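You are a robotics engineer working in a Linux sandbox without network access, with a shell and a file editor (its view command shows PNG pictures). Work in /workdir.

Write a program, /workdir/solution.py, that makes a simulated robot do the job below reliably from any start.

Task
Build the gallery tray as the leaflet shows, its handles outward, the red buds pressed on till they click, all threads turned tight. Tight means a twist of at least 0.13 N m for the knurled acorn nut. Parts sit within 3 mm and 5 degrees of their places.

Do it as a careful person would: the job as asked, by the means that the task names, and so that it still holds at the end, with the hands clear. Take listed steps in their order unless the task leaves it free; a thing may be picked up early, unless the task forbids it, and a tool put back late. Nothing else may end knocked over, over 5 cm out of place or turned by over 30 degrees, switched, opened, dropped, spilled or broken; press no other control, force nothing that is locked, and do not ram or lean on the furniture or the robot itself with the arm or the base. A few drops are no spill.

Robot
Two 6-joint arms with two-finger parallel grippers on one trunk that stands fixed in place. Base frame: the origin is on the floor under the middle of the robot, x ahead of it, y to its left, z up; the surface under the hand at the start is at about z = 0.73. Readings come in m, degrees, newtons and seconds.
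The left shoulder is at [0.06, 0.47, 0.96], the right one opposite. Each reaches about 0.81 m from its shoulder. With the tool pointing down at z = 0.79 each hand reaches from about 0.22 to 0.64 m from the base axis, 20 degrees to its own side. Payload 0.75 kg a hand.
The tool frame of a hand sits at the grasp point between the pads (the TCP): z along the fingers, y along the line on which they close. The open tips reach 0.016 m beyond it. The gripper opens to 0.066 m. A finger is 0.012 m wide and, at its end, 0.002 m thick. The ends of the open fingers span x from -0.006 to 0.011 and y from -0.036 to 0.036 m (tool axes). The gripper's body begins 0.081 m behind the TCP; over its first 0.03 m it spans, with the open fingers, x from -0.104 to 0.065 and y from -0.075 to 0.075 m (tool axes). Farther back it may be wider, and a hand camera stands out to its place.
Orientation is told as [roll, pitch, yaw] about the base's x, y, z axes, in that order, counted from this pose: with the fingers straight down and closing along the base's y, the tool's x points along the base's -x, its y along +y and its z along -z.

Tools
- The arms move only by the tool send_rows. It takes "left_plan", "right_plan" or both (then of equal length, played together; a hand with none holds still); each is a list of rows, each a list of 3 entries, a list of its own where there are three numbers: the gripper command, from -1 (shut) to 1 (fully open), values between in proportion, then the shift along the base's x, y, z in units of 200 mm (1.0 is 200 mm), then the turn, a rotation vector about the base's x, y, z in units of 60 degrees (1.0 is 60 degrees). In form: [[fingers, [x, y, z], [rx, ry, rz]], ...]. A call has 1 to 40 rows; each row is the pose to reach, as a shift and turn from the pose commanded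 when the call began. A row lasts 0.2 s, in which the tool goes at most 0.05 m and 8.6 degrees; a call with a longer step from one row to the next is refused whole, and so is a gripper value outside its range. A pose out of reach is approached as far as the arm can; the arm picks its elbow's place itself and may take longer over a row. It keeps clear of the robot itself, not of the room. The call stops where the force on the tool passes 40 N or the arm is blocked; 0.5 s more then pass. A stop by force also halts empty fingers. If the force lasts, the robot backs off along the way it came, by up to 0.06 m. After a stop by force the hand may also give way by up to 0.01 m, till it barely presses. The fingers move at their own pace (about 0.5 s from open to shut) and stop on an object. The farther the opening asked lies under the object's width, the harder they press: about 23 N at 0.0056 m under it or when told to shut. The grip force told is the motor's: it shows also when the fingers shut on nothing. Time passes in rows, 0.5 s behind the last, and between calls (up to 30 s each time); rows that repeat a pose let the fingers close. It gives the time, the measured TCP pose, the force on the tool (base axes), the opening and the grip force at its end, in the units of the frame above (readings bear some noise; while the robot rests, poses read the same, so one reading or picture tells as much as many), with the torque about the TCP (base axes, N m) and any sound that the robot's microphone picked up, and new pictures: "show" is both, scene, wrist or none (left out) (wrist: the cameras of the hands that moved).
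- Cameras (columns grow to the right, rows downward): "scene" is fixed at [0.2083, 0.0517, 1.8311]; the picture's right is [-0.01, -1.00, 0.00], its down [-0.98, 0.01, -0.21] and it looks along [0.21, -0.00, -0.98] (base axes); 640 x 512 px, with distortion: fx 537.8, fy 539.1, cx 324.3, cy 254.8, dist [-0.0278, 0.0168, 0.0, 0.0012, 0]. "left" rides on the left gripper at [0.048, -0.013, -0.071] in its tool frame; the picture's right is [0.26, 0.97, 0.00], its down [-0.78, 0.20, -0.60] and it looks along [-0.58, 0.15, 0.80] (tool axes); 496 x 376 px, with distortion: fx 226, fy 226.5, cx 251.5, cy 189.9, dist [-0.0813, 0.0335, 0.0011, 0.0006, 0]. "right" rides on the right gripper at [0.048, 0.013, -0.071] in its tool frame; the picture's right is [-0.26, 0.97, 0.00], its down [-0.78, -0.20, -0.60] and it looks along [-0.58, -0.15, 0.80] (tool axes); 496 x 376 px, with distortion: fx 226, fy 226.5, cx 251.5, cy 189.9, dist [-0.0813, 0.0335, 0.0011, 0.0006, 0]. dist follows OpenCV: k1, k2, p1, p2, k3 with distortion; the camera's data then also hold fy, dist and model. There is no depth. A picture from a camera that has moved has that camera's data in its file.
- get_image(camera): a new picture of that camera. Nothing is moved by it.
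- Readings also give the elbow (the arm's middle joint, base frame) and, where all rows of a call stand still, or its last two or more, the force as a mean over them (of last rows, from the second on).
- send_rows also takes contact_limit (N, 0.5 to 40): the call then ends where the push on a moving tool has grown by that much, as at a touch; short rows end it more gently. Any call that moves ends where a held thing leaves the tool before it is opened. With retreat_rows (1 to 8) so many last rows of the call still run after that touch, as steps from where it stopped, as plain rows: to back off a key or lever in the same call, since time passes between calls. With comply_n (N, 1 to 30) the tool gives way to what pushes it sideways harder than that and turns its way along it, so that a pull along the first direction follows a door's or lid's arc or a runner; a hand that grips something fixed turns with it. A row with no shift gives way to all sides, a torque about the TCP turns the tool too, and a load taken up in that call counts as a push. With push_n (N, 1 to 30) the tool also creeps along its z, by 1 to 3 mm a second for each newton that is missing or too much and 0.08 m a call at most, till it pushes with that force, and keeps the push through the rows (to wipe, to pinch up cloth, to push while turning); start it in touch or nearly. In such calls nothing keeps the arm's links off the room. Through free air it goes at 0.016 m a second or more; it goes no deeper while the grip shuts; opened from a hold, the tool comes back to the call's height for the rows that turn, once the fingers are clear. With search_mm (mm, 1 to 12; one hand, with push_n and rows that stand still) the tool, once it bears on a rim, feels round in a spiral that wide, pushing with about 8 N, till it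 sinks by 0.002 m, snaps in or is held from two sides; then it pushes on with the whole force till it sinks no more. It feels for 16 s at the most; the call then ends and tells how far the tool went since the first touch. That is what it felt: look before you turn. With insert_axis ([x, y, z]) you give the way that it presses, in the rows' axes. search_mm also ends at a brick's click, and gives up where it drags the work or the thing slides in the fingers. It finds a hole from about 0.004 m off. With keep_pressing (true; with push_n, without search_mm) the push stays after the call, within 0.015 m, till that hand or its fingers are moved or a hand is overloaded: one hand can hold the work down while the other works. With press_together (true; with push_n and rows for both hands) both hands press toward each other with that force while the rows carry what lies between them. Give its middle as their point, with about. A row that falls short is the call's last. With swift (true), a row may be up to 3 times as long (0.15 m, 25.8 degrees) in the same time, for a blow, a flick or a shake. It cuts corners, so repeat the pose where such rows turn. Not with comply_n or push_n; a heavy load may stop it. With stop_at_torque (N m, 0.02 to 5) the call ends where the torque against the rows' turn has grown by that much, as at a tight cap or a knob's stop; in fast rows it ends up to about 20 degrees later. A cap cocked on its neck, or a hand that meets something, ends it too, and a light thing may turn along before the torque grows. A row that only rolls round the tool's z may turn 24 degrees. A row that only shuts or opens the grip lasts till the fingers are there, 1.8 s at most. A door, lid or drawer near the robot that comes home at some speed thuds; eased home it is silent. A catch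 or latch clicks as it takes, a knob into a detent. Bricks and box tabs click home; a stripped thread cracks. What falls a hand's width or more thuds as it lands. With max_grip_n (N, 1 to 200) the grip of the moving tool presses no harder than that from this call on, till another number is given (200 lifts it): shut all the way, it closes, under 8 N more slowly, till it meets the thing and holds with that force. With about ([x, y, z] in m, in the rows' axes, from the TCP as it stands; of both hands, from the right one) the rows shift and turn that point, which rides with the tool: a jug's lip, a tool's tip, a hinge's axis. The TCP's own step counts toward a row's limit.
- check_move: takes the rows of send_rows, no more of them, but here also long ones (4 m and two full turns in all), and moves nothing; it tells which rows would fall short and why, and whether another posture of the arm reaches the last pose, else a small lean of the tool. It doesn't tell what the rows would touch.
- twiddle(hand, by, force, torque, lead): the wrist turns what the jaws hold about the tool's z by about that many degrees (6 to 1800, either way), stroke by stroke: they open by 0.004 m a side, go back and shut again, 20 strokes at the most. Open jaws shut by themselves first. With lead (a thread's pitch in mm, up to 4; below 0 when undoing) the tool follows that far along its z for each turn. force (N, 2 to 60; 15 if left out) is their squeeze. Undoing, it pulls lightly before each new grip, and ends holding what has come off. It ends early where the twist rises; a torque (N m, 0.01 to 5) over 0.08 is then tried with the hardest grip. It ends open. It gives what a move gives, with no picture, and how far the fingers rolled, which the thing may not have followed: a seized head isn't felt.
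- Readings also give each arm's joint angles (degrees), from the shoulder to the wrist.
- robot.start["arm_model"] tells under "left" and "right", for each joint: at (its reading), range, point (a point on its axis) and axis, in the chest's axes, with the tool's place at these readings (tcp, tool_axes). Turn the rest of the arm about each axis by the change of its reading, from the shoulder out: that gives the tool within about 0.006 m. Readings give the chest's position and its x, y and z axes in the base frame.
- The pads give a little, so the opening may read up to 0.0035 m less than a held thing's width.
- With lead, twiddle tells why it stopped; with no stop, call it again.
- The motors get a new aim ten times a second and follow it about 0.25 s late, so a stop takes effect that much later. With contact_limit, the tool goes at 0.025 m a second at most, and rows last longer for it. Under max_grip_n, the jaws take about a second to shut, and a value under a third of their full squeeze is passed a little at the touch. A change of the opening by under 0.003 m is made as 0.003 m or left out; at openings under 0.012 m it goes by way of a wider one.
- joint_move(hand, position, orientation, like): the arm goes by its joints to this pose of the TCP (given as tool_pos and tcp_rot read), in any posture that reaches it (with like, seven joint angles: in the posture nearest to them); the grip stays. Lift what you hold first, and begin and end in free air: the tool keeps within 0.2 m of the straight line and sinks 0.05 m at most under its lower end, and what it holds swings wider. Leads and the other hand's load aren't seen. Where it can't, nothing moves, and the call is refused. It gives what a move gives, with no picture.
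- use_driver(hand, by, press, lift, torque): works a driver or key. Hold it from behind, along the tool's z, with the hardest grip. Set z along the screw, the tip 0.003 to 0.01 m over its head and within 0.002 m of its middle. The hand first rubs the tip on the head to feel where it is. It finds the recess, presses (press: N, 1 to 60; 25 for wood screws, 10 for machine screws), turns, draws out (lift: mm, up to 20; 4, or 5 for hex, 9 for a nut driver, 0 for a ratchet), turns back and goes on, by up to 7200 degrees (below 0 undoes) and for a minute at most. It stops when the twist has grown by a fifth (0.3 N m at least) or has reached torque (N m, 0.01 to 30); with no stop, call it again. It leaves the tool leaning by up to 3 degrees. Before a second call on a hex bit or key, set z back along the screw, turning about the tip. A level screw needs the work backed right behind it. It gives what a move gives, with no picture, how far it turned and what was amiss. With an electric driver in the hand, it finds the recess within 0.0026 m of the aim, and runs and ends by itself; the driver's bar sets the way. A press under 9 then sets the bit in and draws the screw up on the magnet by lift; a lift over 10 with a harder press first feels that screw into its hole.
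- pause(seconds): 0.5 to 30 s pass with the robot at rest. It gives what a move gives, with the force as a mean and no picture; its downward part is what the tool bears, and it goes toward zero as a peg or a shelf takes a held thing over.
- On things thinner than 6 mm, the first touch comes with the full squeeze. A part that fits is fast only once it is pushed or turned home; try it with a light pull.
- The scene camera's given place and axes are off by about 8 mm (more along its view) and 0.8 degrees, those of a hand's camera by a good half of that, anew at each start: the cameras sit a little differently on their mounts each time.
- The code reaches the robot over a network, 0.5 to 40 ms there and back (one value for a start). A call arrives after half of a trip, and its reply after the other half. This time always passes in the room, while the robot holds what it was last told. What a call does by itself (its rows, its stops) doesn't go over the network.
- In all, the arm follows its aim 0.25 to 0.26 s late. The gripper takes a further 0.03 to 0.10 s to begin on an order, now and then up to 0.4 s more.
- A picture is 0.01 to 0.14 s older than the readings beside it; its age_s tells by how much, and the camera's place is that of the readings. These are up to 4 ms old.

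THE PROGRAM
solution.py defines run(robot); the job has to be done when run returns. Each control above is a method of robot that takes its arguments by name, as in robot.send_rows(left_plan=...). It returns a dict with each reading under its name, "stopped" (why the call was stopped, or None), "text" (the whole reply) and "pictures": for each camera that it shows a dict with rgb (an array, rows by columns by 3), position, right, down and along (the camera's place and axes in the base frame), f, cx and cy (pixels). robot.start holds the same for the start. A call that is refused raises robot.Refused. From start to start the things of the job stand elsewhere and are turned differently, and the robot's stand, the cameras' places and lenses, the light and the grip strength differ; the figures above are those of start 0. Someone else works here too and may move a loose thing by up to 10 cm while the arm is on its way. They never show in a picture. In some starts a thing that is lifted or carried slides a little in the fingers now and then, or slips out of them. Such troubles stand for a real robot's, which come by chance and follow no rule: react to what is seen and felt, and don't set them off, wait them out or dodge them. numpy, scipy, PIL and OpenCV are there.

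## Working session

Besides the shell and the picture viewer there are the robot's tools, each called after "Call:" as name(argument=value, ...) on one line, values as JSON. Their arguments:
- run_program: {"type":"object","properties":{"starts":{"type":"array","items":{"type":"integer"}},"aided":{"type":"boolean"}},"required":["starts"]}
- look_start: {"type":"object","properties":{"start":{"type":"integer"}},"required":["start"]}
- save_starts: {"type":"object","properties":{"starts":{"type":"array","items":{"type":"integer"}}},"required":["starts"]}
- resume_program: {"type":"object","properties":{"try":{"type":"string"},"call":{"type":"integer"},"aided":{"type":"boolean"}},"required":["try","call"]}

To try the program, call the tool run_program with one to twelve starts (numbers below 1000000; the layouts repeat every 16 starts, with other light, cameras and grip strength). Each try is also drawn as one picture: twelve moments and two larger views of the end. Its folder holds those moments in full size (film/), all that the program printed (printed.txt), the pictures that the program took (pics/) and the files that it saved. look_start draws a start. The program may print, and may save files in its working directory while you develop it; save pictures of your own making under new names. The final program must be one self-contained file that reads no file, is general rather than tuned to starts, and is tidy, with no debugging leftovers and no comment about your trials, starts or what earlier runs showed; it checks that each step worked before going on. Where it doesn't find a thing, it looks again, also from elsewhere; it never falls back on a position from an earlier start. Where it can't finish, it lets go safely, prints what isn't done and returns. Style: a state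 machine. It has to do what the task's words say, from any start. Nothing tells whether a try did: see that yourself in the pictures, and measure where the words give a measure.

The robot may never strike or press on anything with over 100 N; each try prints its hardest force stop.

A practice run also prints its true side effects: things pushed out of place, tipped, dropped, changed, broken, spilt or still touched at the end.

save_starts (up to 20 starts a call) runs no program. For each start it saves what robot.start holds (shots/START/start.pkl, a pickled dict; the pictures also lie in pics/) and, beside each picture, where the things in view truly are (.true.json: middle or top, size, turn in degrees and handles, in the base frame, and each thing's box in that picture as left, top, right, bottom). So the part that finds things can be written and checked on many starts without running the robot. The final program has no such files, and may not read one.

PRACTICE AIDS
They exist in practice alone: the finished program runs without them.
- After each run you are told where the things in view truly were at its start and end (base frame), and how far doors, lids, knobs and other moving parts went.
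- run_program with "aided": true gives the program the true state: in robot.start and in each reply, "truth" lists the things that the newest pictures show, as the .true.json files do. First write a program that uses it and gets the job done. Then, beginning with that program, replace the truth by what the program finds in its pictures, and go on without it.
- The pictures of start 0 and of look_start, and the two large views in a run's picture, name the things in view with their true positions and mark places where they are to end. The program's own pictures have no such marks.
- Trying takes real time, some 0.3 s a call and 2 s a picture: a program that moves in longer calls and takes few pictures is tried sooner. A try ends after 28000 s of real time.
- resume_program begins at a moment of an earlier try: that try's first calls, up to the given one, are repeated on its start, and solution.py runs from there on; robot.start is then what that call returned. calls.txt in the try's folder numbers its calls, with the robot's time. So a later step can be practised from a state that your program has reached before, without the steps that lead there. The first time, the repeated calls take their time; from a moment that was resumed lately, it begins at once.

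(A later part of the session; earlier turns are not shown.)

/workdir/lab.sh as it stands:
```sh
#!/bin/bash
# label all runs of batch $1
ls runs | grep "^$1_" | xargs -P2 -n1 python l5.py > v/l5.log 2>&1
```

Call:
run_program(starts=[55,56,57,58,59,61,62,63,64,65,66,67], aided=true)

```text
start 55: the program ran to its end; ended at 1663 s after 1118 calls; force stops 1, the hardest at 47 N; side effects: none; picture: runs/040_start55/film.png
truly, at the start (base frame, m): cast foot frame middle [0.59, 0.045, 0.779], turned -90.0 degrees; chased oblong plate middle [0.59, 0.338, 0.747], turned -90.0 degrees; baluster middle [0.453, 0.175, 0.755], turned -90.0 degrees; baluster middle [0.362, 0.093, 0.755], turned -64.0 degrees; baluster middle [0.363, 0.283, 0.755], turned -147.0 degrees; baluster middle [0.331, 0.241, 0.738], turned -82.0 degrees; baluster middle [0.401, 0.168, 0.755], turned 3.0 degrees; baluster middle [0.337, 0.321, 0.738], turned 91.0 degrees; gallery rail middle [0.59, -0.252, 0.751], turned -90.0 degrees; scroll handle middle [0.412, -0.389, 0.756], turned -56.0 degrees; scroll handle middle [0.437, 0.449, 0.756], turned 180.0 degrees; rosette middle [0.468, -0.077, 0.744], turned -60.0 degrees; rosette middle [0.355, -0.019, 0.741], turned 13.0 degrees; knurled acorn nut middle [0.391, 0.023, 0.749], turned -171.0 degrees; knurled acorn nut middle [0.436, -0.247, 0.749], turned 172.0 degrees; knurled acorn nut middle [0.473, -0.166, 0.749], turned -59.0 degrees
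truly, at the end (base frame, m): cast foot frame middle [0.523, 0.337, 0.779], turned -89.0 degrees; chased oblong plate middle [0.522, 0.337, 0.769], turned -90.0 degrees; baluster middle [0.569, 0.225, 0.78], turned -57.0 degrees; baluster middle [0.594, 0.337, 0.78], turned 136.0 degrees; baluster middle [0.479, 0.224, 0.78], turned 11.0 degrees; baluster middle [0.567, 0.449, 0.78], turned -21.0 degrees; gallery rail middle [0.522, 0.337, 0.799], turned -90.0 degrees; scroll handle middle [0.522, 0.465, 0.819], turned 90.0 degrees; scroll handle middle [0.525, 0.208, 0.819], turned -89.0 degrees; rosette middle [0.595, 0.337, 0.807], turned 145.0 degrees; knurled acorn nut middle [0.567, 0.449, 0.822], turned -52.0 degrees; knurled acorn nut middle [0.479, 0.224, 0.822], turned -143.0 degrees; knurled acorn nut middle [0.569, 0.225, 0.822], turned 87.0 degrees; enamel bud middle [0.595, 0.337, 0.822], turned -141.0 degrees
Setback in step "baluster": the baluster is not where it was.
  (call 220)
Setback in step "baluster": stopped in row 5 (left hand): the held thing left the tool; the commanded pose is now the measured one.
  (call 231)
Setback in step "baluster": stopped in row 10 (left hand): the force on the tool passed its limit at 47 N (the readings are from after the stop) (hand on the robot's body); the commanded pose is now the measured one.
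  (call 235)
Setback in step "baluster": the arm fell short of its aim.
  (call 291)
Setback in step "nut": stopped in row 5 (right hand): the held thing left the tool; the commanded pose is now the measured one.
  (call 834)
The tray is built.
state done calls 1118 sim 1663s real 3327s cpu 104s setbacks 5

start 56: the program ran to its end; ended at 1558 s after 1035 calls; force stops 0; side effects: none; picture: runs/040_start56/film.png
truly, at the start (base frame, m): cast foot frame middle [0.54, 0.045, 0.779], turned -90.0 degrees; chased oblong plate middle [0.569, 0.425, 0.747], turned -76.0 degrees; baluster middle [0.378, 0.169, 0.755], turned 20.0 degrees; baluster middle [0.281, 0.261, 0.738], turned -95.0 degrees; baluster middle [0.387, 0.309, 0.755], turned 134.0 degrees; baluster middle [0.327, 0.095, 0.755], turned 153.0 degrees; baluster middle [0.356, 0.206, 0.755], turned 127.0 degrees; baluster middle [0.301, 0.311, 0.745], turned 87.0 degrees; gallery rail middle [0.54, -0.252, 0.751], turned -90.0 degrees; scroll handle middle [0.348, -0.327, 0.756], turned -144.0 degrees; scroll handle middle [0.36, 0.365, 0.756], turned 95.0 degrees; rosette middle [0.403, -0.09, 0.744], turned -90.0 degrees; rosette middle [0.306, -0.139, 0.741], turned -33.0 degrees; knurled acorn nut middle [0.315, -0.017, 0.749], turned 42.0 degrees; knurled acorn nut middle [0.392, -0.229, 0.749], turned 60.0 degrees; knurled acorn nut middle [0.276, -0.028, 0.739], turned -49.0 degrees
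truly, at the end (base frame, m): chased oblong plate middle [0.493, 0.329, 0.769], turned -92.0 degrees; baluster middle [0.446, 0.219, 0.78], turned 39.0 degrees; baluster middle [0.566, 0.328, 0.78], turned 15.0 degrees; baluster middle [0.542, 0.441, 0.78], turned 154.0 degrees; baluster middle [0.421, 0.331, 0.78], turned 172.0 degrees; baluster middle [0.453, 0.443, 0.78], turned 113.0 degrees; gallery rail middle [0.493, 0.33, 0.799], turned -91.0 degrees; scroll handle middle [0.498, 0.457, 0.819], turned 88.0 degrees; scroll handle middle [0.491, 0.202, 0.819], turned -92.0 degrees; rosette middle [0.422, 0.331, 0.807], turned -10.0 degrees; rosette middle [0.566, 0.327, 0.807], turned -55.0 degrees; knurled acorn nut middle [0.452, 0.443, 0.822], turned -94.0 degrees; knurled acorn nut middle [0.446, 0.219, 0.822], turned -31.0 degrees; knurled acorn nut middle [0.542, 0.44, 0.822], turned 23.0 degrees; knurled acorn nut middle [0.536, 0.216, 0.822], turned -105.0 degrees; enamel bud middle [0.566, 0.328, 0.822], turned -87.0 degrees
Setback in step "make_room": the nut is not where it was.
  (call 66)
The tray is built.
state done calls 1035 sim 1558s real 3200s cpu 96s setbacks 1

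start 57: the program ran to its end; ended at 1601 s after 1114 calls; force stops 0; side effects: none; picture: runs/040_start57/film.png
truly, at the start (base frame, m): cast foot frame middle [0.545, 0.053, 0.779], turned -89.0 degrees; chased oblong plate middle [0.572, 0.346, 0.747], turned 100.0 degrees; baluster middle [0.407, 0.181, 0.755], turned -89.0 degrees; baluster middle [0.406, 0.236, 0.755], turned -89.0 degrees; baluster middle [0.397, 0.355, 0.755], turned 16.0 degrees; baluster middle [0.295, 0.039, 0.738], turned -89.0 degrees; baluster middle [0.304, 0.205, 0.745], turned 66.0 degrees; baluster middle [0.392, 0.286, 0.755], turned 58.0 degrees; gallery rail middle [0.549, -0.244, 0.751], turned -89.0 degrees; scroll handle middle [0.4, -0.333, 0.756], turned 80.0 degrees; scroll handle middle [0.359, 0.461, 0.756], turned -109.0 degrees; rosette middle [0.41, -0.084, 0.744], turned -89.0 degrees; rosette middle [0.322, -0.019, 0.744], turned -65.0 degrees; knurled acorn nut middle [0.297, 0.118, 0.739], turned 135.0 degrees; knurled acorn nut middle [0.394, -0.22, 0.749], turned 169.0 degrees; knurled acorn nut middle [0.32, 0.15, 0.749], turned 77.0 degrees
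truly, at the end (base frame, m): chased oblong plate middle [0.514, 0.317, 0.769], turned 90.0 degrees; baluster middle [0.47, 0.204, 0.78], turned -96.0 degrees; baluster middle [0.47, 0.428, 0.78], turned -44.0 degrees; baluster middle [0.587, 0.316, 0.78], turned -63.0 degrees; baluster middle [0.56, 0.204, 0.78], turned 53.0 degrees; baluster middle [0.56, 0.429, 0.78], turned 141.0 degrees; gallery rail middle [0.514, 0.316, 0.799], turned -90.0 degrees; scroll handle middle [0.515, 0.188, 0.819], turned -90.0 degrees; scroll handle middle [0.515, 0.444, 0.819], turned 90.0 degrees; rosette middle [0.441, 0.316, 0.807], turned -52.0 degrees; rosette middle [0.587, 0.316, 0.807], turned 27.0 degrees; knurled acorn nut middle [0.469, 0.428, 0.822], turned 170.0 degrees; knurled acorn nut middle [0.559, 0.204, 0.822], turned -77.0 degrees; knurled acorn nut middle [0.469, 0.204, 0.822], turned 172.0 degrees; knurled acorn nut middle [0.559, 0.428, 0.822], turned 130.0 degrees; enamel bud middle [0.442, 0.316, 0.822], turned -109.0 degrees
Setback in step "baluster": the baluster is not where it was.
  (call 166)
Setback in step "handle": the handle does not go on.
  (call 406)
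The tray is built.
state done calls 1114 sim 1601s real 3434s cpu 95s setbacks 2

start 58: the program ran to its end; ended at 1833 s after 1206 calls; force stops 1, the hardest at 53 N; side effects: none; picture: runs/040_start58/film.png
truly, at the start (base frame, m): cast foot frame middle [0.578, 0.019, 0.774], turned 166.0 degrees; chased oblong plate middle [0.54, 0.338, 0.747], turned -90.0 degrees; baluster middle [0.419, 0.181, 0.755], turned -161.0 degrees; baluster middle [0.287, 0.27, 0.738], turned 90.0 degrees; baluster middle [0.372, 0.481, 0.755], turned 121.0 degrees; baluster middle [0.312, 0.202, 0.755], turned 135.0 degrees; baluster middle [0.328, 0.109, 0.755], turned 10.0 degrees; baluster middle [0.34, 0.324, 0.755], turned -168.0 degrees; gallery rail middle [0.54, -0.252, 0.751], turned -90.0 degrees; scroll handle middle [0.361, -0.365, 0.756], turned 149.0 degrees; scroll handle middle [0.372, 0.396, 0.756], turned 90.0 degrees; rosette middle [0.403, -0.09, 0.744], turned -90.0 degrees; rosette middle [0.289, 0.161, 0.734], turned -37.0 degrees; knurled acorn nut middle [0.352, -0.149, 0.749], turned -135.0 degrees; knurled acorn nut middle [0.408, -0.246, 0.749], turned -96.0 degrees; knurled acorn nut middle [0.344, 0.05, 0.749], turned 179.0 degrees
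truly, at the end (base frame, m): cast foot frame middle [0.558, 0.322, 0.779], turned -97.0 degrees; chased oblong plate middle [0.557, 0.323, 0.769], turned -97.0 degrees; baluster middle [0.5, 0.216, 0.78], turned 177.0 degrees; baluster middle [0.63, 0.313, 0.78], turned -177.0 degrees; baluster middle [0.526, 0.438, 0.78], turned 100.0 degrees; baluster middle [0.487, 0.331, 0.78], turned 179.0 degrees; baluster middle [0.59, 0.205, 0.78], turned 7.0 degrees; baluster middle [0.615, 0.428, 0.78], turned 178.0 degrees; gallery rail middle [0.558, 0.322, 0.799], turned -97.0 degrees; scroll handle middle [0.572, 0.45, 0.819], turned 84.0 degrees; scroll handle middle [0.543, 0.195, 0.819], turned -97.0 degrees; rosette middle [0.628, 0.314, 0.807], turned -35.0 degrees; rosette middle [0.487, 0.33, 0.807], turned -6.0 degrees; knurled acorn nut middle [0.615, 0.428, 0.822], turned -96.0 degrees; knurled acorn nut middle [0.5, 0.216, 0.822], turned -123.0 degrees; knurled acorn nut middle [0.526, 0.439, 0.822], turned -141.0 degrees
Setback in step "make_room": the frame slipped out of the fingers.
  (call 81)
Setback in step "baluster": there is no way to take the baluster.
  (call 277)
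Setback in step "nut": there is no way to take the nut.
  (call 586)
Setback in step "rosette": the fingers did not close on the rosette.
  (call 954)
Setback in step "bud": the frame is not where it was.
  (call 1052)
Setback in step "bud": the bud has turned in the fingers.
  (call 1093)
Setback in step "bud": there is no way to take the bud.
  (call 1106)
Setback in step "bud": stopped in row 23 (left hand): the force on the tool passed its limit at 53 N (the readings are from after the stop); the commanded pose is now the measured one.
  (call 1109)
Setback in step "bud": the bud is not where it was.
  (call 1117)
Setback in step "draw": the handle is not where it was.
  (call 1136)
Setback in step "draw": the bud is not where it was.
  (call 1140)
Setback in step "draw": the bud is not where it was.
  (call 1146)
Setback in step "draw": the bud is not where it was.
  (call 1152)
Setback in step "draw": there is no way to take the plate.
  (call 1156)
Setback in step "draw": there is no way to take the plate.
  (call 1160)
Setback in step "draw": there is no way to take the plate.
  (call 1164)
Setback in step "draw": there is no way to take the plate.
  (call 1168)
Setback in step "draw": there is no way to take the plate.
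  (call 1172)
Setback in step "draw": there is no way to take the plate.
  (call 1176)
Setback in step "draw": there is no way to take the plate.
  (call 1180)
Setback in step "draw": there is no way to take the plate.
  (call 1184)
Setback in step "draw": there is no way to take the plate.
  (call 1188)
Setback in step "draw": there is no way to take the plate.
  (call 1192)
Setback in step "draw": there is no way to take the plate.
  (call 1196)
Setback in step "draw": there is no way to take the plate.
  (call 1200)
  (call 1202)
Not done: 2 x bud
HALT setbacks
state draw calls 1206 sim 1833s real 3618s cpu 131s setbacks 26

start 59: the program ran to its end; ended at 1446 s after 997 calls; force stops 0; side effects: none; picture: runs/040_start59/film.png
truly, at the start (base frame, m): cast foot frame middle [0.54, 0.045, 0.779], turned -90.0 degrees; chased oblong plate middle [0.54, 0.338, 0.747], turned -90.0 degrees; baluster middle [0.389, 0.182, 0.755], turned -26.0 degrees; baluster middle [0.313, 0.11, 0.755], turned -84.0 degrees; baluster middle [0.338, 0.287, 0.755], turned 152.0 degrees; baluster middle [0.343, 0.015, 0.755], turned 14.0 degrees; baluster middle [0.331, 0.143, 0.755], turned 80.0 degrees; baluster middle [0.378, 0.461, 0.755], turned 151.0 degrees; gallery rail middle [0.54, -0.252, 0.751], turned -90.0 degrees; scroll handle middle [0.372, -0.306, 0.756], turned -90.0 degrees; scroll handle middle [0.372, 0.396, 0.756], turned 90.0 degrees; rosette middle [0.426, -0.073, 0.744], turned 20.0 degrees; rosette middle [0.297, -0.049, 0.734], turned 99.0 degrees; knurled acorn nut middle [0.326, 0.057, 0.749], turned -134.0 degrees; knurled acorn nut middle [0.425, -0.212, 0.749], turned -6.0 degrees; knurled acorn nut middle [0.3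, -0.181, 0.739], turned 80.0 degrees
truly, at the end (base frame, m): chased oblong plate middle [0.505, 0.346, 0.769], turned -92.0 degrees; baluster middle [0.455, 0.235, 0.78], turned -13.0 degrees; baluster middle [0.577, 0.343, 0.78], turned -41.0 degrees; baluster middle [0.555, 0.456, 0.78], turned 144.0 degrees; baluster middle [0.545, 0.232, 0.78], turned 70.0 degrees; baluster middle [0.433, 0.347, 0.78], turned 140.0 degrees; baluster middle [0.464, 0.459, 0.78], turned 138.0 degrees; gallery rail middle [0.506, 0.346, 0.799], turned -92.0 degrees; scroll handle middle [0.51, 0.474, 0.819], turned 88.0 degrees; scroll handle middle [0.5, 0.217, 0.819], turned -92.0 degrees; rosette middle [0.433, 0.348, 0.807], turned 93.0 degrees; rosette middle [0.578, 0.342, 0.807], turned -157.0 degrees; knurled acorn nut middle [0.554, 0.456, 0.822], turned 173.0 degrees; knurled acorn nut middle [0.456, 0.235, 0.822], turned -119.0 degrees; knurled acorn nut middle [0.546, 0.232, 0.822], turned -8.0 degrees; knurled acorn nut middle [0.464, 0.459, 0.822], turned -44.0 degrees
Setback in step "handle": stopped in row 8 (right hand): the held thing left the tool; the commanded pose is now the measured one.
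  (call 350)
The tray is built.
state done calls 997 sim 1446s real 3116s cpu 78s setbacks 1

start 61: the program ran to its end; ended at 1622 s after 1090 calls; force stops 0; side effects: none; picture: runs/040_start61/film.png
truly, at the start (base frame, m): cast foot frame middle [0.593, 0.087, 0.774], turned 179.0 degrees; chased oblong plate middle [0.54, 0.438, 0.747], turned -90.0 degrees; baluster middle [0.506, 0.245, 0.755], turned -98.0 degrees; baluster middle [0.33, 0.223, 0.755], turned 76.0 degrees; baluster middle [0.323, 0.419, 0.755], turned 180.0 degrees; baluster middle [0.407, 0.357, 0.755], turned 34.0 degrees; baluster middle [0.356, 0.271, 0.755], turned 166.0 degrees; baluster middle [0.411, 0.423, 0.755], turned -174.0 degrees; gallery rail middle [0.54, -0.152, 0.751], turned -90.0 degrees; scroll handle middle [0.351, -0.208, 0.756], turned -99.0 degrees; scroll handle middle [0.374, 0.539, 0.756], turned 60.0 degrees; rosette middle [0.403, 0.01, 0.744], turned -90.0 degrees; rosette middle [0.288, 0.191, 0.734], turned 17.0 degrees; knurled acorn nut middle [0.335, 0.048, 0.749], turned -133.0 degrees; knurled acorn nut middle [0.352, -0.317, 0.742], turned -85.0 degrees; knurled acorn nut middle [0.284, 0.131, 0.739], turned 112.0 degrees
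truly, at the end (base frame, m): cast foot frame middle [0.526, 0.441, 0.779], turned -91.0 degrees; chased oblong plate middle [0.525, 0.442, 0.769], turned -91.0 degrees; baluster middle [0.568, 0.329, 0.78], turned 173.0 degrees; baluster middle [0.572, 0.552, 0.78], turned 170.0 degrees; baluster middle [0.598, 0.44, 0.78], turned 110.0 degrees; baluster middle [0.453, 0.442, 0.78], turned 49.0 degrees; baluster middle [0.48, 0.33, 0.78], turned 171.0 degrees; baluster middle [0.481, 0.554, 0.78], turned -160.0 degrees; gallery rail middle [0.526, 0.44, 0.799], turned -91.0 degrees; scroll handle middle [0.526, 0.568, 0.819], turned 89.0 degrees; scroll handle middle [0.524, 0.313, 0.819], turned -91.0 degrees; rosette middle [0.454, 0.442, 0.807], turned 22.0 degrees; rosette middle [0.597, 0.441, 0.807], turned 18.0 degrees; knurled acorn nut middle [0.572, 0.553, 0.822], turned 75.0 degrees; knurled acorn nut middle [0.482, 0.554, 0.822], turned 105.0 degrees; knurled acorn nut middle [0.479, 0.33, 0.822], turned -165.0 degrees
The tray is built.
state done calls 1090 sim 1622s real 3328s cpu 91s setbacks 0

start 62: the program ran to its end; ended at 1456 s after 973 calls; force stops 0; side effects: none; picture: runs/040_start62/film.png
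truly, at the start (base frame, m): cast foot frame middle [0.618, 0.125, 0.775], turned 88.0 degrees; chased oblong plate middle [0.548, 0.439, 0.747], turned -90.0 degrees; baluster middle [0.625, 0.276, 0.755], turned -57.0 degrees; baluster middle [0.286, 0.167, 0.745], turned -116.0 degrees; baluster middle [0.298, 0.421, 0.745], turned 5.0 degrees; baluster middle [0.374, 0.339, 0.755], turned 165.0 degrees; baluster middle [0.293, 0.221, 0.745], turned -52.0 degrees; baluster middle [0.366, 0.424, 0.755], turned -139.0 degrees; gallery rail middle [0.55, -0.151, 0.751], turned -90.0 degrees; scroll handle middle [0.353, -0.268, 0.756], turned -173.0 degrees; scroll handle middle [0.34, 0.568, 0.756], turned -149.0 degrees; rosette middle [0.402, 0.029, 0.744], turned 29.0 degrees; rosette middle [0.336, 0.108, 0.744], turned 52.0 degrees; knurled acorn nut middle [0.355, -0.021, 0.749], turned 19.0 degrees; knurled acorn nut middle [0.387, -0.148, 0.749], turned 83.0 degrees; knurled acorn nut middle [0.302, 0.006, 0.739], turned 133.0 degrees
truly, at the end (base frame, m): chased oblong plate middle [0.516, 0.431, 0.769], turned -91.0 degrees; baluster middle [0.475, 0.543, 0.78], turned -74.0 degrees; baluster middle [0.589, 0.429, 0.78], turned -116.0 degrees; baluster middle [0.564, 0.542, 0.78], turned -54.0 degrees; baluster middle [0.445, 0.432, 0.78], turned -159.0 degrees; baluster middle [0.56, 0.318, 0.78], turned -68.0 degrees; baluster middle [0.471, 0.319, 0.78], turned -172.0 degrees; gallery rail middle [0.517, 0.43, 0.799], turned -91.0 degrees; scroll handle middle [0.521, 0.558, 0.819], turned 89.0 degrees; scroll handle middle [0.516, 0.302, 0.819], turned -91.0 degrees; rosette middle [0.445, 0.431, 0.807], turned 68.0 degrees; rosette middle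 [0.589, 0.429, 0.807], turned 141.0 degrees; knurled acorn nut middle [0.56, 0.317, 0.822], turned -103.0 degrees; knurled acorn nut middle [0.47, 0.319, 0.822], turned -125.0 degrees; knurled acorn nut middle [0.474, 0.543, 0.822], turned 133.0 degrees; knurled acorn nut middle [0.564, 0.541, 0.822], turned -75.0 degrees
Setback in step "nut": the nut is not where it was.
  (call 407)
The tray is built.
state done calls 973 sim 1456s real 2957s cpu 87s setbacks 1

start 63: the program ran to its end; ended at 306 s after 187 calls; force stops 0; side effects: none; picture: runs/040_start63/film.png
truly, at the start (base frame, m): cast foot frame middle [0.54, 0.045, 0.779], turned -90.0 degrees; chased oblong plate middle [0.54, 0.338, 0.747], turned -90.0 degrees; baluster middle [0.438, 0.174, 0.755], turned 165.0 degrees; baluster middle [0.338, 0.006, 0.755], turned -75.0 degrees; baluster middle [0.341, 0.461, 0.755], turned 31.0 degrees; baluster middle [0.366, 0.198, 0.755], turned 131.0 degrees; baluster middle [0.289, 0.198, 0.738], turned 88.0 degrees; baluster middle [0.331, 0.329, 0.755], turned -27.0 degrees; gallery rail middle [0.54, -0.252, 0.751], turned -90.0 degrees; scroll handle middle [0.399, -0.332, 0.756], turned 175.0 degrees; scroll handle middle [0.372, 0.396, 0.756], turned 90.0 degrees; rosette middle [0.403, -0.09, 0.744], turned -90.0 degrees; rosette middle [0.312, -0.144, 0.744], turned -170.0 degrees; knurled acorn nut middle [0.287, 0.048, 0.739], turned 165.0 degrees; knurled acorn nut middle [0.405, -0.248, 0.749], turned -139.0 degrees; knurled acorn nut middle [0.291, 0.125, 0.739], turned 32.0 degrees
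truly, at the end (base frame, m): cast foot frame middle [0.543, 0.044, 0.779], turned -89.0 degrees; chased oblong plate middle [0.545, 0.044, 0.811], turned -89.0 degrees; baluster middle [0.332, 0.253, 0.755], turned 148.0 degrees; baluster middle [0.338, 0.006, 0.755], turned -75.0 degrees; baluster middle [0.341, 0.461, 0.755], turned 31.0 degrees; baluster middle [0.366, 0.198, 0.755], turned 131.0 degrees; baluster middle [0.289, 0.198, 0.738], turned 88.0 degrees; baluster middle [0.331, 0.329, 0.755], turned -27.0 degrees; gallery rail middle [0.54, -0.252, 0.751], turned -90.0 degrees; scroll handle middle [0.399, -0.332, 0.756], turned 175.0 degrees; scroll handle middle [0.35, 0.424, 0.749], turned 113.0 degrees; rosette middle [0.403, -0.09, 0.744], turned -90.0 degrees; rosette middle [0.312, -0.144, 0.744], turned -170.0 degrees; knurled acorn nut middle [0.287, 0.048, 0.739], turned 165.0 degrees; knurled acorn nut middle [0.403, -0.246, 0.749], turned 132.0 degrees; knurled acorn nut middle [0.291, 0.125, 0.739], turned 32.0 degrees
Setback in step "make_room": stopped in row 12 (left hand): the held thing left the tool; the commanded pose is now the measured one.
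  (call 36)
Setback in step "make_room": the baluster slipped out of the fingers.
  (call 95)
Setback while freeing the hands: stopped in row 1 (left hand): the held thing left the tool; the commanded pose is now the measured one.
Setback in step "make_room": there is no way to take the handle.
  (call 101)
Setback in step "make_room": there is no way to take the handle.
  (call 105)
Setback in step "make_room": there is no way to take the handle.
  (call 109)
Setback in step "plate": stopped in row 4 (left hand): the held thing left the tool; the commanded pose is now the measured one.
  (call 134)
Setback in step "plate": the plate is not where it was.
  (call 145)
Setback in step "plate": there is no way to take the plate.
  (call 151)
Setback in step "plate": there is no way to take the plate.
  (call 155)
Setback in step "plate": there is no way to take the plate.
  (call 160)
Setback in step "plate": there is no way to take the plate.
  (call 164)
Setback in step "plate": there is no way to take the plate.
  (call 168)
Setback in step "plate": there is no way to take the plate.
  (call 172)
Setback in step "plate": there is no way to take the plate.
  (call 176)
Setback in step "plate": there is no way to take the plate.
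  (call 181)
Giving up: the step "plate" does not work out.
  (call 183)
Not done: 1 x plate, 6 x baluster, 1 x rail, 2 x handle, 4 x nut, 2 x rosette, 2 x bud
state plate calls 187 sim 306s real 462s cpu 38s setbacks 16

start 64: the program ran to its end; ended at 1530 s after 1039 calls; force stops 0; side effects: none; picture: runs/040_start64/film.png
truly, at the start (base frame, m): cast foot frame middle [0.54, 0.045, 0.779], turned -90.0 degrees; chased oblong plate middle [0.54, 0.338, 0.747], turned -90.0 degrees; baluster middle [0.403, 0.175, 0.755], turned -90.0 degrees; baluster middle [0.349, 0.185, 0.755], turned 39.0 degrees; baluster middle [0.427, 0.282, 0.755], turned -90.0 degrees; baluster middle [0.285, 0.18, 0.738], turned 89.0 degrees; baluster middle [0.335, 0.08, 0.755], turned -31.0 degrees; baluster middle [0.349, 0.455, 0.755], turned 113.0 degrees; gallery rail middle [0.54, -0.252, 0.751], turned -90.0 degrees; scroll handle middle [0.372, -0.306, 0.756], turned -90.0 degrees; scroll handle middle [0.372, 0.396, 0.756], turned 90.0 degrees; rosette middle [0.391, -0.095, 0.744], turned -135.0 degrees; rosette middle [0.329, 0.135, 0.744], turned -148.0 degrees; knurled acorn nut middle [0.314, -0.144, 0.749], turned 62.0 degrees; knurled acorn nut middle [0.377, -0.253, 0.749], turned -16.0 degrees; knurled acorn nut middle [0.288, -0.021, 0.739], turned -105.0 degrees
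truly, at the end (base frame, m): chased oblong plate middle [0.505, 0.342, 0.769], turned -91.0 degrees; baluster middle [0.577, 0.34, 0.78], turned 65.0 degrees; baluster middle [0.548, 0.228, 0.78], turned -11.0 degrees; baluster middle [0.553, 0.452, 0.78], turned 68.0 degrees; gallery rail middle [0.507, 0.341, 0.799], turned -91.0 degrees; scroll handle middle [0.51, 0.469, 0.819], turned 88.0 degrees; scroll handle middle [0.503, 0.213, 0.819], turned -91.0 degrees; rosette middle [0.433, 0.342, 0.807], turned -131.0 degrees; rosette middle [0.577, 0.339, 0.807], turned -174.0 degrees; knurled acorn nut middle [0.458, 0.23, 0.822], turned -102.0 degrees; knurled acorn nut middle [0.548, 0.228, 0.822], turned -35.0 degrees; knurled acorn nut middle [0.463, 0.454, 0.822], turned -97.0 degrees; knurled acorn nut middle [0.553, 0.452, 0.822], turned 1.0 degrees; enamel bud middle [0.434, 0.343, 0.822], turned -118.0 degrees; enamel bud middle [0.578, 0.339, 0.822], turned -91.0 degrees
Setback in step "handle": stopped in row 7 (left hand): the held thing left the tool; the commanded pose is now the measured one.
  (call 347)
The tray is built.
state done calls 1039 sim 1530s real 3151s cpu 86s setbacks 1

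start 65: the program ran to its end; ended at 526 s after 356 calls; force stops 0; side effects: gt baluster5 on the floor; picture: runs/040_start65/film.png
truly, at the start (base frame, m): cast foot frame middle [0.54, 0.045, 0.779], turned -90.0 degrees; chased oblong plate middle [0.562, 0.33, 0.747], turned -88.0 degrees; baluster middle [0.403, 0.175, 0.755], turned -90.0 degrees; baluster middle [0.358, 0.268, 0.755], turned 39.0 degrees; baluster middle [0.375, 0.376, 0.755], turned 28.0 degrees; baluster middle [0.326, 0.023, 0.755], turned 138.0 degrees; baluster middle [0.312, -0.062, 0.755], turned 3.0 degrees; baluster middle [0.296, 0.297, 0.745], turned -90.0 degrees; gallery rail middle [0.54, -0.252, 0.751], turned -90.0 degrees; scroll handle middle [0.372, -0.306, 0.756], turned -90.0 degrees; scroll handle middle [0.398, 0.486, 0.756], turned 20.0 degrees; rosette middle [0.366, -0.08, 0.744], turned -59.0 degrees; rosette middle [0.319, 0.078, 0.744], turned -180.0 degrees; knurled acorn nut middle [0.335, -0.021, 0.749], turned -178.0 degrees; knurled acorn nut middle [0.419, -0.236, 0.749], turned -102.0 degrees; knurled acorn nut middle [0.396, -0.144, 0.749], turned -3.0 degrees
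truly, at the end (base frame, m): cast foot frame middle [0.514, 0.331, 0.779], turned -92.0 degrees; chased oblong plate middle [0.513, 0.332, 0.769], turned -92.0 degrees; baluster middle [0.466, 0.22, 0.78], turned -83.0 degrees; baluster middle [0.442, 0.333, 0.78], turned 51.0 degrees; baluster middle [0.473, 0.444, 0.78], turned 26.0 degrees; baluster middle [0.555, 0.218, 0.78], turned -177.0 degrees; baluster middle [0.563, 0.442, 0.78], turned 111.0 degrees; gallery rail middle [0.54, -0.252, 0.751], turned -90.0 degrees; scroll handle middle [0.372, -0.306, 0.756], turned -90.0 degrees; scroll handle middle [0.349, 0.465, 0.756], turned 15.0 degrees; rosette middle [0.366, -0.08, 0.744], turned -59.0 degrees; rosette middle [0.319, 0.078, 0.744], turned -180.0 degrees; knurled acorn nut middle [0.335, -0.018, 0.749], turned 92.0 degrees; knurled acorn nut middle [0.422, -0.236, 0.749], turned -12.0 degrees; knurled acorn nut middle [0.396, -0.141, 0.749], turned 87.0 degrees; knurled acorn nut middle [0.345, -0.2, 0.752], turned -90.0 degrees
Setback in step "baluster": stopped in row 7 (left hand): the held thing left the tool; the commanded pose is now the measured one.
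  (call 185)
Giving up: no loose baluster is to be found.
  (call 353)
Not done: 1 x baluster, 1 x rail, 2 x handle, 4 x nut, 2 x rosette, 2 x bud
state baluster calls 356 sim 526s real 853s cpu 34s setbacks 2

start 66: the program ran to its end; ended at 1539 s after 1034 calls; force stops 0; side effects: none; picture: runs/040_start66/film.png
truly, at the start (base frame, m): cast foot frame middle [0.565, 0.08, 0.774], turned -10.0 degrees; chased oblong plate middle [0.587, 0.439, 0.747], turned -73.0 degrees; baluster middle [0.37, 0.226, 0.755], turned -164.0 degrees; baluster middle [0.324, 0.13, 0.755], turned 64.0 degrees; baluster middle [0.339, 0.327, 0.755], turned 180.0 degrees; baluster middle [0.441, 0.248, 0.755], turned 119.0 degrees; baluster middle [0.326, 0.271, 0.755], turned -47.0 degrees; baluster middle [0.418, 0.37, 0.755], turned 51.0 degrees; gallery rail middle [0.54, -0.202, 0.751], turned -90.0 degrees; scroll handle middle [0.403, -0.304, 0.756], turned 5.0 degrees; scroll handle middle [0.347, 0.477, 0.756], turned -57.0 degrees; rosette middle [0.403, -0.04, 0.744], turned -90.0 degrees; rosette middle [0.295, 0.066, 0.734], turned 126.0 degrees; knurled acorn nut middle [0.403, -0.095, 0.752], turned -90.0 degrees; knurled acorn nut middle [0.4, -0.204, 0.749], turned 176.0 degrees; knurled acorn nut middle [0.345, -0.095, 0.752], turned -90.0 degrees
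truly, at the end (base frame, m): chased oblong plate middle [0.498, 0.371, 0.769], turned -91.0 degrees; baluster middle [0.452, 0.259, 0.78], turned -172.0 degrees; baluster middle [0.542, 0.257, 0.78], turned 66.0 degrees; baluster middle [0.545, 0.481, 0.78], turned 180.0 degrees; baluster middle [0.427, 0.371, 0.78], turned 137.0 degrees; baluster middle [0.571, 0.368, 0.78], turned -63.0 degrees; baluster middle [0.455, 0.482, 0.78], turned 77.0 degrees; gallery rail middle [0.499, 0.37, 0.799], turned -91.0 degrees; scroll handle middle [0.501, 0.498, 0.819], turned 89.0 degrees; scroll handle middle [0.497, 0.243, 0.819], turned -91.0 degrees; rosette middle [0.427, 0.37, 0.807], turned -8.0 degrees; rosette middle [0.571, 0.369, 0.807], turned -176.0 degrees; knurled acorn nut middle [0.542, 0.257, 0.822], turned -49.0 degrees; knurled acorn nut middle [0.456, 0.483, 0.822], turned -51.0 degrees; knurled acorn nut middle [0.546, 0.481, 0.822], turned 6.0 degrees; knurled acorn nut middle [0.452, 0.259, 0.822], turned -114.0 degrees
Setback in step "make_room": the frame slipped out of the fingers.
  (call 70)
Setback in step "bud": stopped in row 29 (left hand): the held thing left the tool; the commanded pose is now the measured one.
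  (call 966)
The tray is built.
state done calls 1034 sim 1538s real 3106s cpu 88s setbacks 2

start 67: the program ran to its end; ended at 2032 s after 1402 calls; force stops 0; side effects: none; picture: runs/040_start67/film.png
truly, at the start (base frame, m): cast foot frame middle [0.562, 0.093, 0.774], turned 9.0 degrees; chased oblong plate middle [0.622, 0.373, 0.747], turned 91.0 degrees; baluster middle [0.403, 0.175, 0.755], turned -90.0 degrees; baluster middle [0.357, 0.233, 0.755], turned -169.0 degrees; baluster middle [0.411, 0.311, 0.755], turned 23.0 degrees; baluster middle [0.281, 0.076, 0.738], turned 88.0 degrees; baluster middle [0.339, 0.076, 0.755], turned 130.0 degrees; baluster middle [0.375, 0.273, 0.755], turned -177.0 degrees; gallery rail middle [0.54, -0.252, 0.751], turned -90.0 degrees; scroll handle middle [0.372, -0.306, 0.756], turned -90.0 degrees; scroll handle middle [0.324, 0.446, 0.756], turned -168.0 degrees; rosette middle [0.6, -0.061, 0.744], turned -74.0 degrees; rosette middle [0.298, 0.037, 0.734], turned 69.0 degrees; knurled acorn nut middle [0.433, -0.133, 0.749], turned -13.0 degrees; knurled acorn nut middle [0.363, -0.354, 0.749], turned 132.0 degrees; knurled acorn nut middle [0.298, -0.159, 0.739], turned -57.0 degrees
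truly, at the end (base frame, m): chased oblong plate middle [0.455, 0.262, 0.769], turned 89.0 degrees; baluster middle [0.383, 0.263, 0.78], turned -42.0 degrees; baluster middle [0.527, 0.26, 0.78], turned -127.0 degrees; baluster middle [0.502, 0.373, 0.78], turned 22.0 degrees; baluster middle [0.498, 0.148, 0.78], turned 68.0 degrees; baluster middle [0.408, 0.15, 0.78], turned 147.0 degrees; baluster middle [0.412, 0.374, 0.78], turned -144.0 degrees; gallery rail middle [0.455, 0.262, 0.799], turned 89.0 degrees; scroll handle middle [0.458, 0.39, 0.819], turned 89.0 degrees; scroll handle middle [0.453, 0.134, 0.819], turned -91.0 degrees; rosette middle [0.526, 0.26, 0.807], turned 8.0 degrees; rosette middle [0.382, 0.263, 0.807], turned 68.0 degrees; knurled acorn nut middle [0.411, 0.374, 0.822], turned -63.0 degrees; knurled acorn nut middle [0.498, 0.149, 0.822], turned -85.0 degrees; knurled acorn nut middle [0.501, 0.372, 0.822], turned -60.0 degrees; knurled acorn nut middle [0.408, 0.15, 0.822], turned -66.0 degrees
Setback in step "nut": the nut is not on its stud.
  (call 820)
Setback in step "nut": stopped in row 20 (right hand): the held thing left the tool; the commanded pose is now the measured one.
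  (call 830)
The tray is built.
state done calls 1402 sim 2032s real 3994s cpu 123s setbacks 2
```

```bash
cd /workdir; pkill -f "seq 200"; awk 'NR%6==1' v/mem.log | head -12 | tr '\n' ';'; (nohup ./lab.sh 040 >/dev/null 2>&1 &); ./tt 040_start65 172 192 150; ./tt 040_start63 126 152 190
```

```text
15:08 391 0;15:20 2470 12;15:32 2337 12;15:44 2391 12;15:56 2359 12;16:08 740 12;16:20 371 12;16:32 332 12;16:44 329 12; 172 238.8 go l 1 [470.4 441.9 812.5] miss [-0.1 0.6 0.2] [0.2 0.1 0.5] T op15.5 Fz2
 173 240.4 go l 1 [470.4 441.9 798.1] miss [-0.8 0.4 0. ] [0.2 0. 0.1] T op15.5 Fz3
 174 241.5 go l 1 [470.4 441.9 791.6] miss [0.6 0.5 3.7] [0.1 -0.3 0.1] T op15.5 Fz7
 175 242.2 attach [baluster@[472 447 765],seat-baluster[112 45]]
 175 242.2 leave [seat-baluster[112 45]]
 176 243.1 fingers [0.0225] -> 22.4
 177 245.1 go l 1 [471. 442.5 864.1] miss [1.2 0.1 -0.1] [0.1 -0.2 -0.3] op22.4 Fz-3
 178 245.1 look l 178 plat:0.95/383 fram:0.80/78 | frame[-1. 1.7 -0. ]t0/0
 178 245.1 ===== baluster
 178 245.1 grasp [baluster@[296 299 730],[left]]
 179 248.6 go l 2 [294.2 296.5 788.3] miss [-1.7 0.7 -0. ] [0.3 -0.2 0.2] op30.4 Fz2
 180 248.6 look l 180 plat:0.97/47 fram:0.64/6 | frame[-1. 1.7 -0. ]t0/0
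 181 250.1 go l 1 [294.2 296.5 766.1] miss [-0.1 0. 0.3] [-0.1 -0.2 -0.1] op30.4 Fz3
 182 251.1 line_up 0.1 [0.1 0. 0. ] h5.2
 183 252.2 sink 761.1 miss -1.8 off [-1.6 0.6 -1.8] op30.4 Fz2
 184 253.1 fingers [] -> 14.8
 184 253.1 mount [[seat-baluster[-112 -45],seat-baluster[112 -45],seat-baluster[0 -72]]]
 184 253.1 engage []
 185 255.5 !! stopped in row 7 (left hand): the held thing left the tool
 185 255.5 SETBACK stopped in row 7 (left hand): the held thing left the tool
 185 255.5 lower [left]
 185 255.5 forget [baluster@[306 300 836]]
 186 256.8 fingers [0.007] -> 6.0
 188 259.1 joint_move left None [0.31, 0.2952, 0.9067] [-0.8, 1.4, -123.1]
 188 259.1 go l 1 [303.1 298. 900. ] miss [3.7 -3.2 6.1] [-0.5 -0.6 -0. ] op6.0 Fz1
 188 259.1 ===== baluster
 188 259.1 grasp [baluster@[325 25 740],[left]]
 189 263.3 go l 2 [322.6 25.9 798.3] miss [-1.2 0.1 -0.3] [-0. -0.2 -0. ] op29.9 Fz2
 190 263.3 look l 190 | 
 191 264.6 go l 1 [322.5 25.9 798. ] miss [1. -0.3 0.2] [0.1 -0.1 0.1] op29.9 Fz1
 192 266.0 go l 1 [322.5 25.9 776. ] miss [0. 0.5 0.1] [0. 0.1 -0.2] op29.9 Fz2
 126 227.2 look l 126 hand:0.42/39X plat*:0.75/112/s21 | plate[-0.8 0.9 2.2]t8/9
 127 227.2 look r 127 fing*:0.42/53X fram:0.88/187 plat:0.93/361 | frame[-0.8 0.9 -0.1]t0/0 plate[-1.3 0.8 -0.3]t9/9
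 128 229.2 go l 1 [446.2 48.5 861.1] miss [3.4 1.9 -0.8] [-0.5 0. 0.2] op4.4 Fz-4
 129 229.2 look l 129 hand:0.36/32X plat*:0.75/210/s21 | plate[-0.5 0.2 0.5]t10/10
 130 229.2 look r 130 fing*:0.37/53X fram:0.89/150 plat:0.93/357 | frame[-0.8 0.9 -0.1]t0/0 plate[-0.5 0.8 0.4]t10/10
 131 231.1 go l 1 [443.8 48.7 853.1] miss [2.2 0.5 -1.2] [-0.1 -0. 0. ] op5.1 Fz-6
 132 231.1 look l 132 fram:0.00/110X hand:0.18/28X plat*:0.73/283/s15 | frame[-0.8 0.9 -0.1]t0/0 plate[-1.1 0.2 1.2]t9/9
 133 231.1 look r 133 fing*:0.14/53X fram:0.91/136 plat:0.94/361 | frame[-0.8 0.9 -0.1]t0/0 plate[-1. 0.1 0.2]t9/9
 134 233.4 !! stopped in row 4 (left hand): the held thing left the tool
 134 233.4 SETBACK stopped in row 4 (left hand): the held thing left the tool
 134 233.4 lower [left]
 134 233.4 forget [plate@[537 41 831]]
 135 234.3 fingers [0.007] -> 6.1
 137 236.8 joint_move left None [0.4443, 0.0447, 0.9094] [-28.3, 0.1, 90.8]
 137 236.8 go l 1 [440.5 45.2 900.1] miss [2.3 -2.9 9.7] [-1.1 -0.6 -0.1] op6.1 Fz0
 138 237.5 fingers [0.066] -> 65.7
 139 238.4 ===== plate
 141 245.3 go l 2 [509.9 84.4 880.7] miss [-0.4 -0.8 0.6] [0.1 0. -0.2] op65.9 Fz2
 142 245.3 look l 142 fram:0.02/683X rail:0.00/68X rose:0.00/42X | frame[-0.8 0.9 -0.1]t0/0
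 142 245.3 grasp [plate@[515 30 740],[left]]
 144 255.2 go l 2 [425.2 48.1 784.1] miss [-8.7 -9.5 7.6] [-0.8 -0. -1.1] op12.9 Fz10
 145 255.2 forget [plate@[515 30 740]]
 145 255.2 look l 145 fram:0.61/251/s28 plat:0.06/288X/s20 rail:0.18/10X hand:0.27/49X | frame[-2.7 0.9 -0.1]t0/0
 145 255.2 SETBACK the plate is not where it was
 146 256.8 fingers [0.0199] -> 19.4
 147 258.8 go l 1 [412.1 37. 859.5] miss [2.6 3.5 -4.1] [0.4 0. 0.5] op19.6 Fz-4
 147 258.8 ===== plate
 148 262.1 go l 1 [454.6 33.4 878.7] miss [5.4 5. -1.4] [0. 0. 0.8] op65.7 Fz-1
 149 262.1 look l 149 fram:0.03/619X/s31 rail:0.29/286X | frame[-3.7 1.9 -0.1]t0/0
 149 262.1 transfer [[plate@[541 0 791]]]
 149 262.1 grasp [plate@[541 0 791],[left,right]]
 150 265.1 go l 1 [491.9 9.6 880.2] miss [3.9 4.2 -0.4] [0.3 -0.2 0.2] op65.7 Fz0
 151 265.1 look l 151 fram:0.23/70X/s15 plat:0.37/485X/s26 rail:0.86/163 | frame[-3.7 1.6 -0.1]t0/0
 151 265.1 SETBACK there is no way to take the plate
 152 266.1 fingers [0.066] -> 65.7
```

```bash
cd /workdir; ls; ls runs | tail -20; wc -l src/*.py; ps aux | grep python | head
```

```text
__pycache__
arm.py
base0.py
bd.py
buds.py
build.py
cfg.json
cm2.py
cm3.py
core.py
d1.py
d2.py
d3.py
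dev.py
ds
dv.py
e1.py
e2.py
e3.py
e4.py
ed.py
efit.py
ev.py
ex.py
fg.py
fing0.py
g0.py
hist.py
j1.py
j2.py
j3.py
j4.py
kin.py
l1.py
l2.py
l3.py
l4.py
l5.py
lab.py
lab.sh
lay.py
mall.sh
mc.py
mdl.py
mk
mklay.py
mock.py
mont.py
o1.py
o2.py
pics
plan.py
rp.py
rr.py
runs
sg.py
sg2.py
sg3.py
shots
shp.py
solution.py
src
src.bak1
src.bak2
src.bak3
src_038
src_bak1
start0
stub.py
sv.py
t1.py
t10.py
t11.py
t12.py
t13.py
t2.py
t3.py
t4.py
t5.py
t6.py
t7.py
t8.py
t9.py
th.py
train.py
trc
tru.py
tt
v
xcm.py
xp.py
037_start37
038_start43
038_start45
038_start46
038_start47
038_start51
038_start53
039_start53
040_start55
040_start56
040_start57
040_start58
040_start59
040_start61
040_start62
040_start63
040_start64
040_start65
040_start66
040_start67
    68 src/a_geom.py
   166 src/b_models.py
   227 src/c_view.py
   465 src/d_world.py
   357 src/e_arm.py
   499 src/f_plan.py
   516 src/g_work.py
   347 src/h_job.py
  2645 total
agent    16616  0.0  0.0   3528  2408 ?        S    16:46   0:00 xargs -P2 -n1 python l5.py
agent    16648  0.0  0.0   4320  2672 ?        S    16:47   0:00 grep python
```

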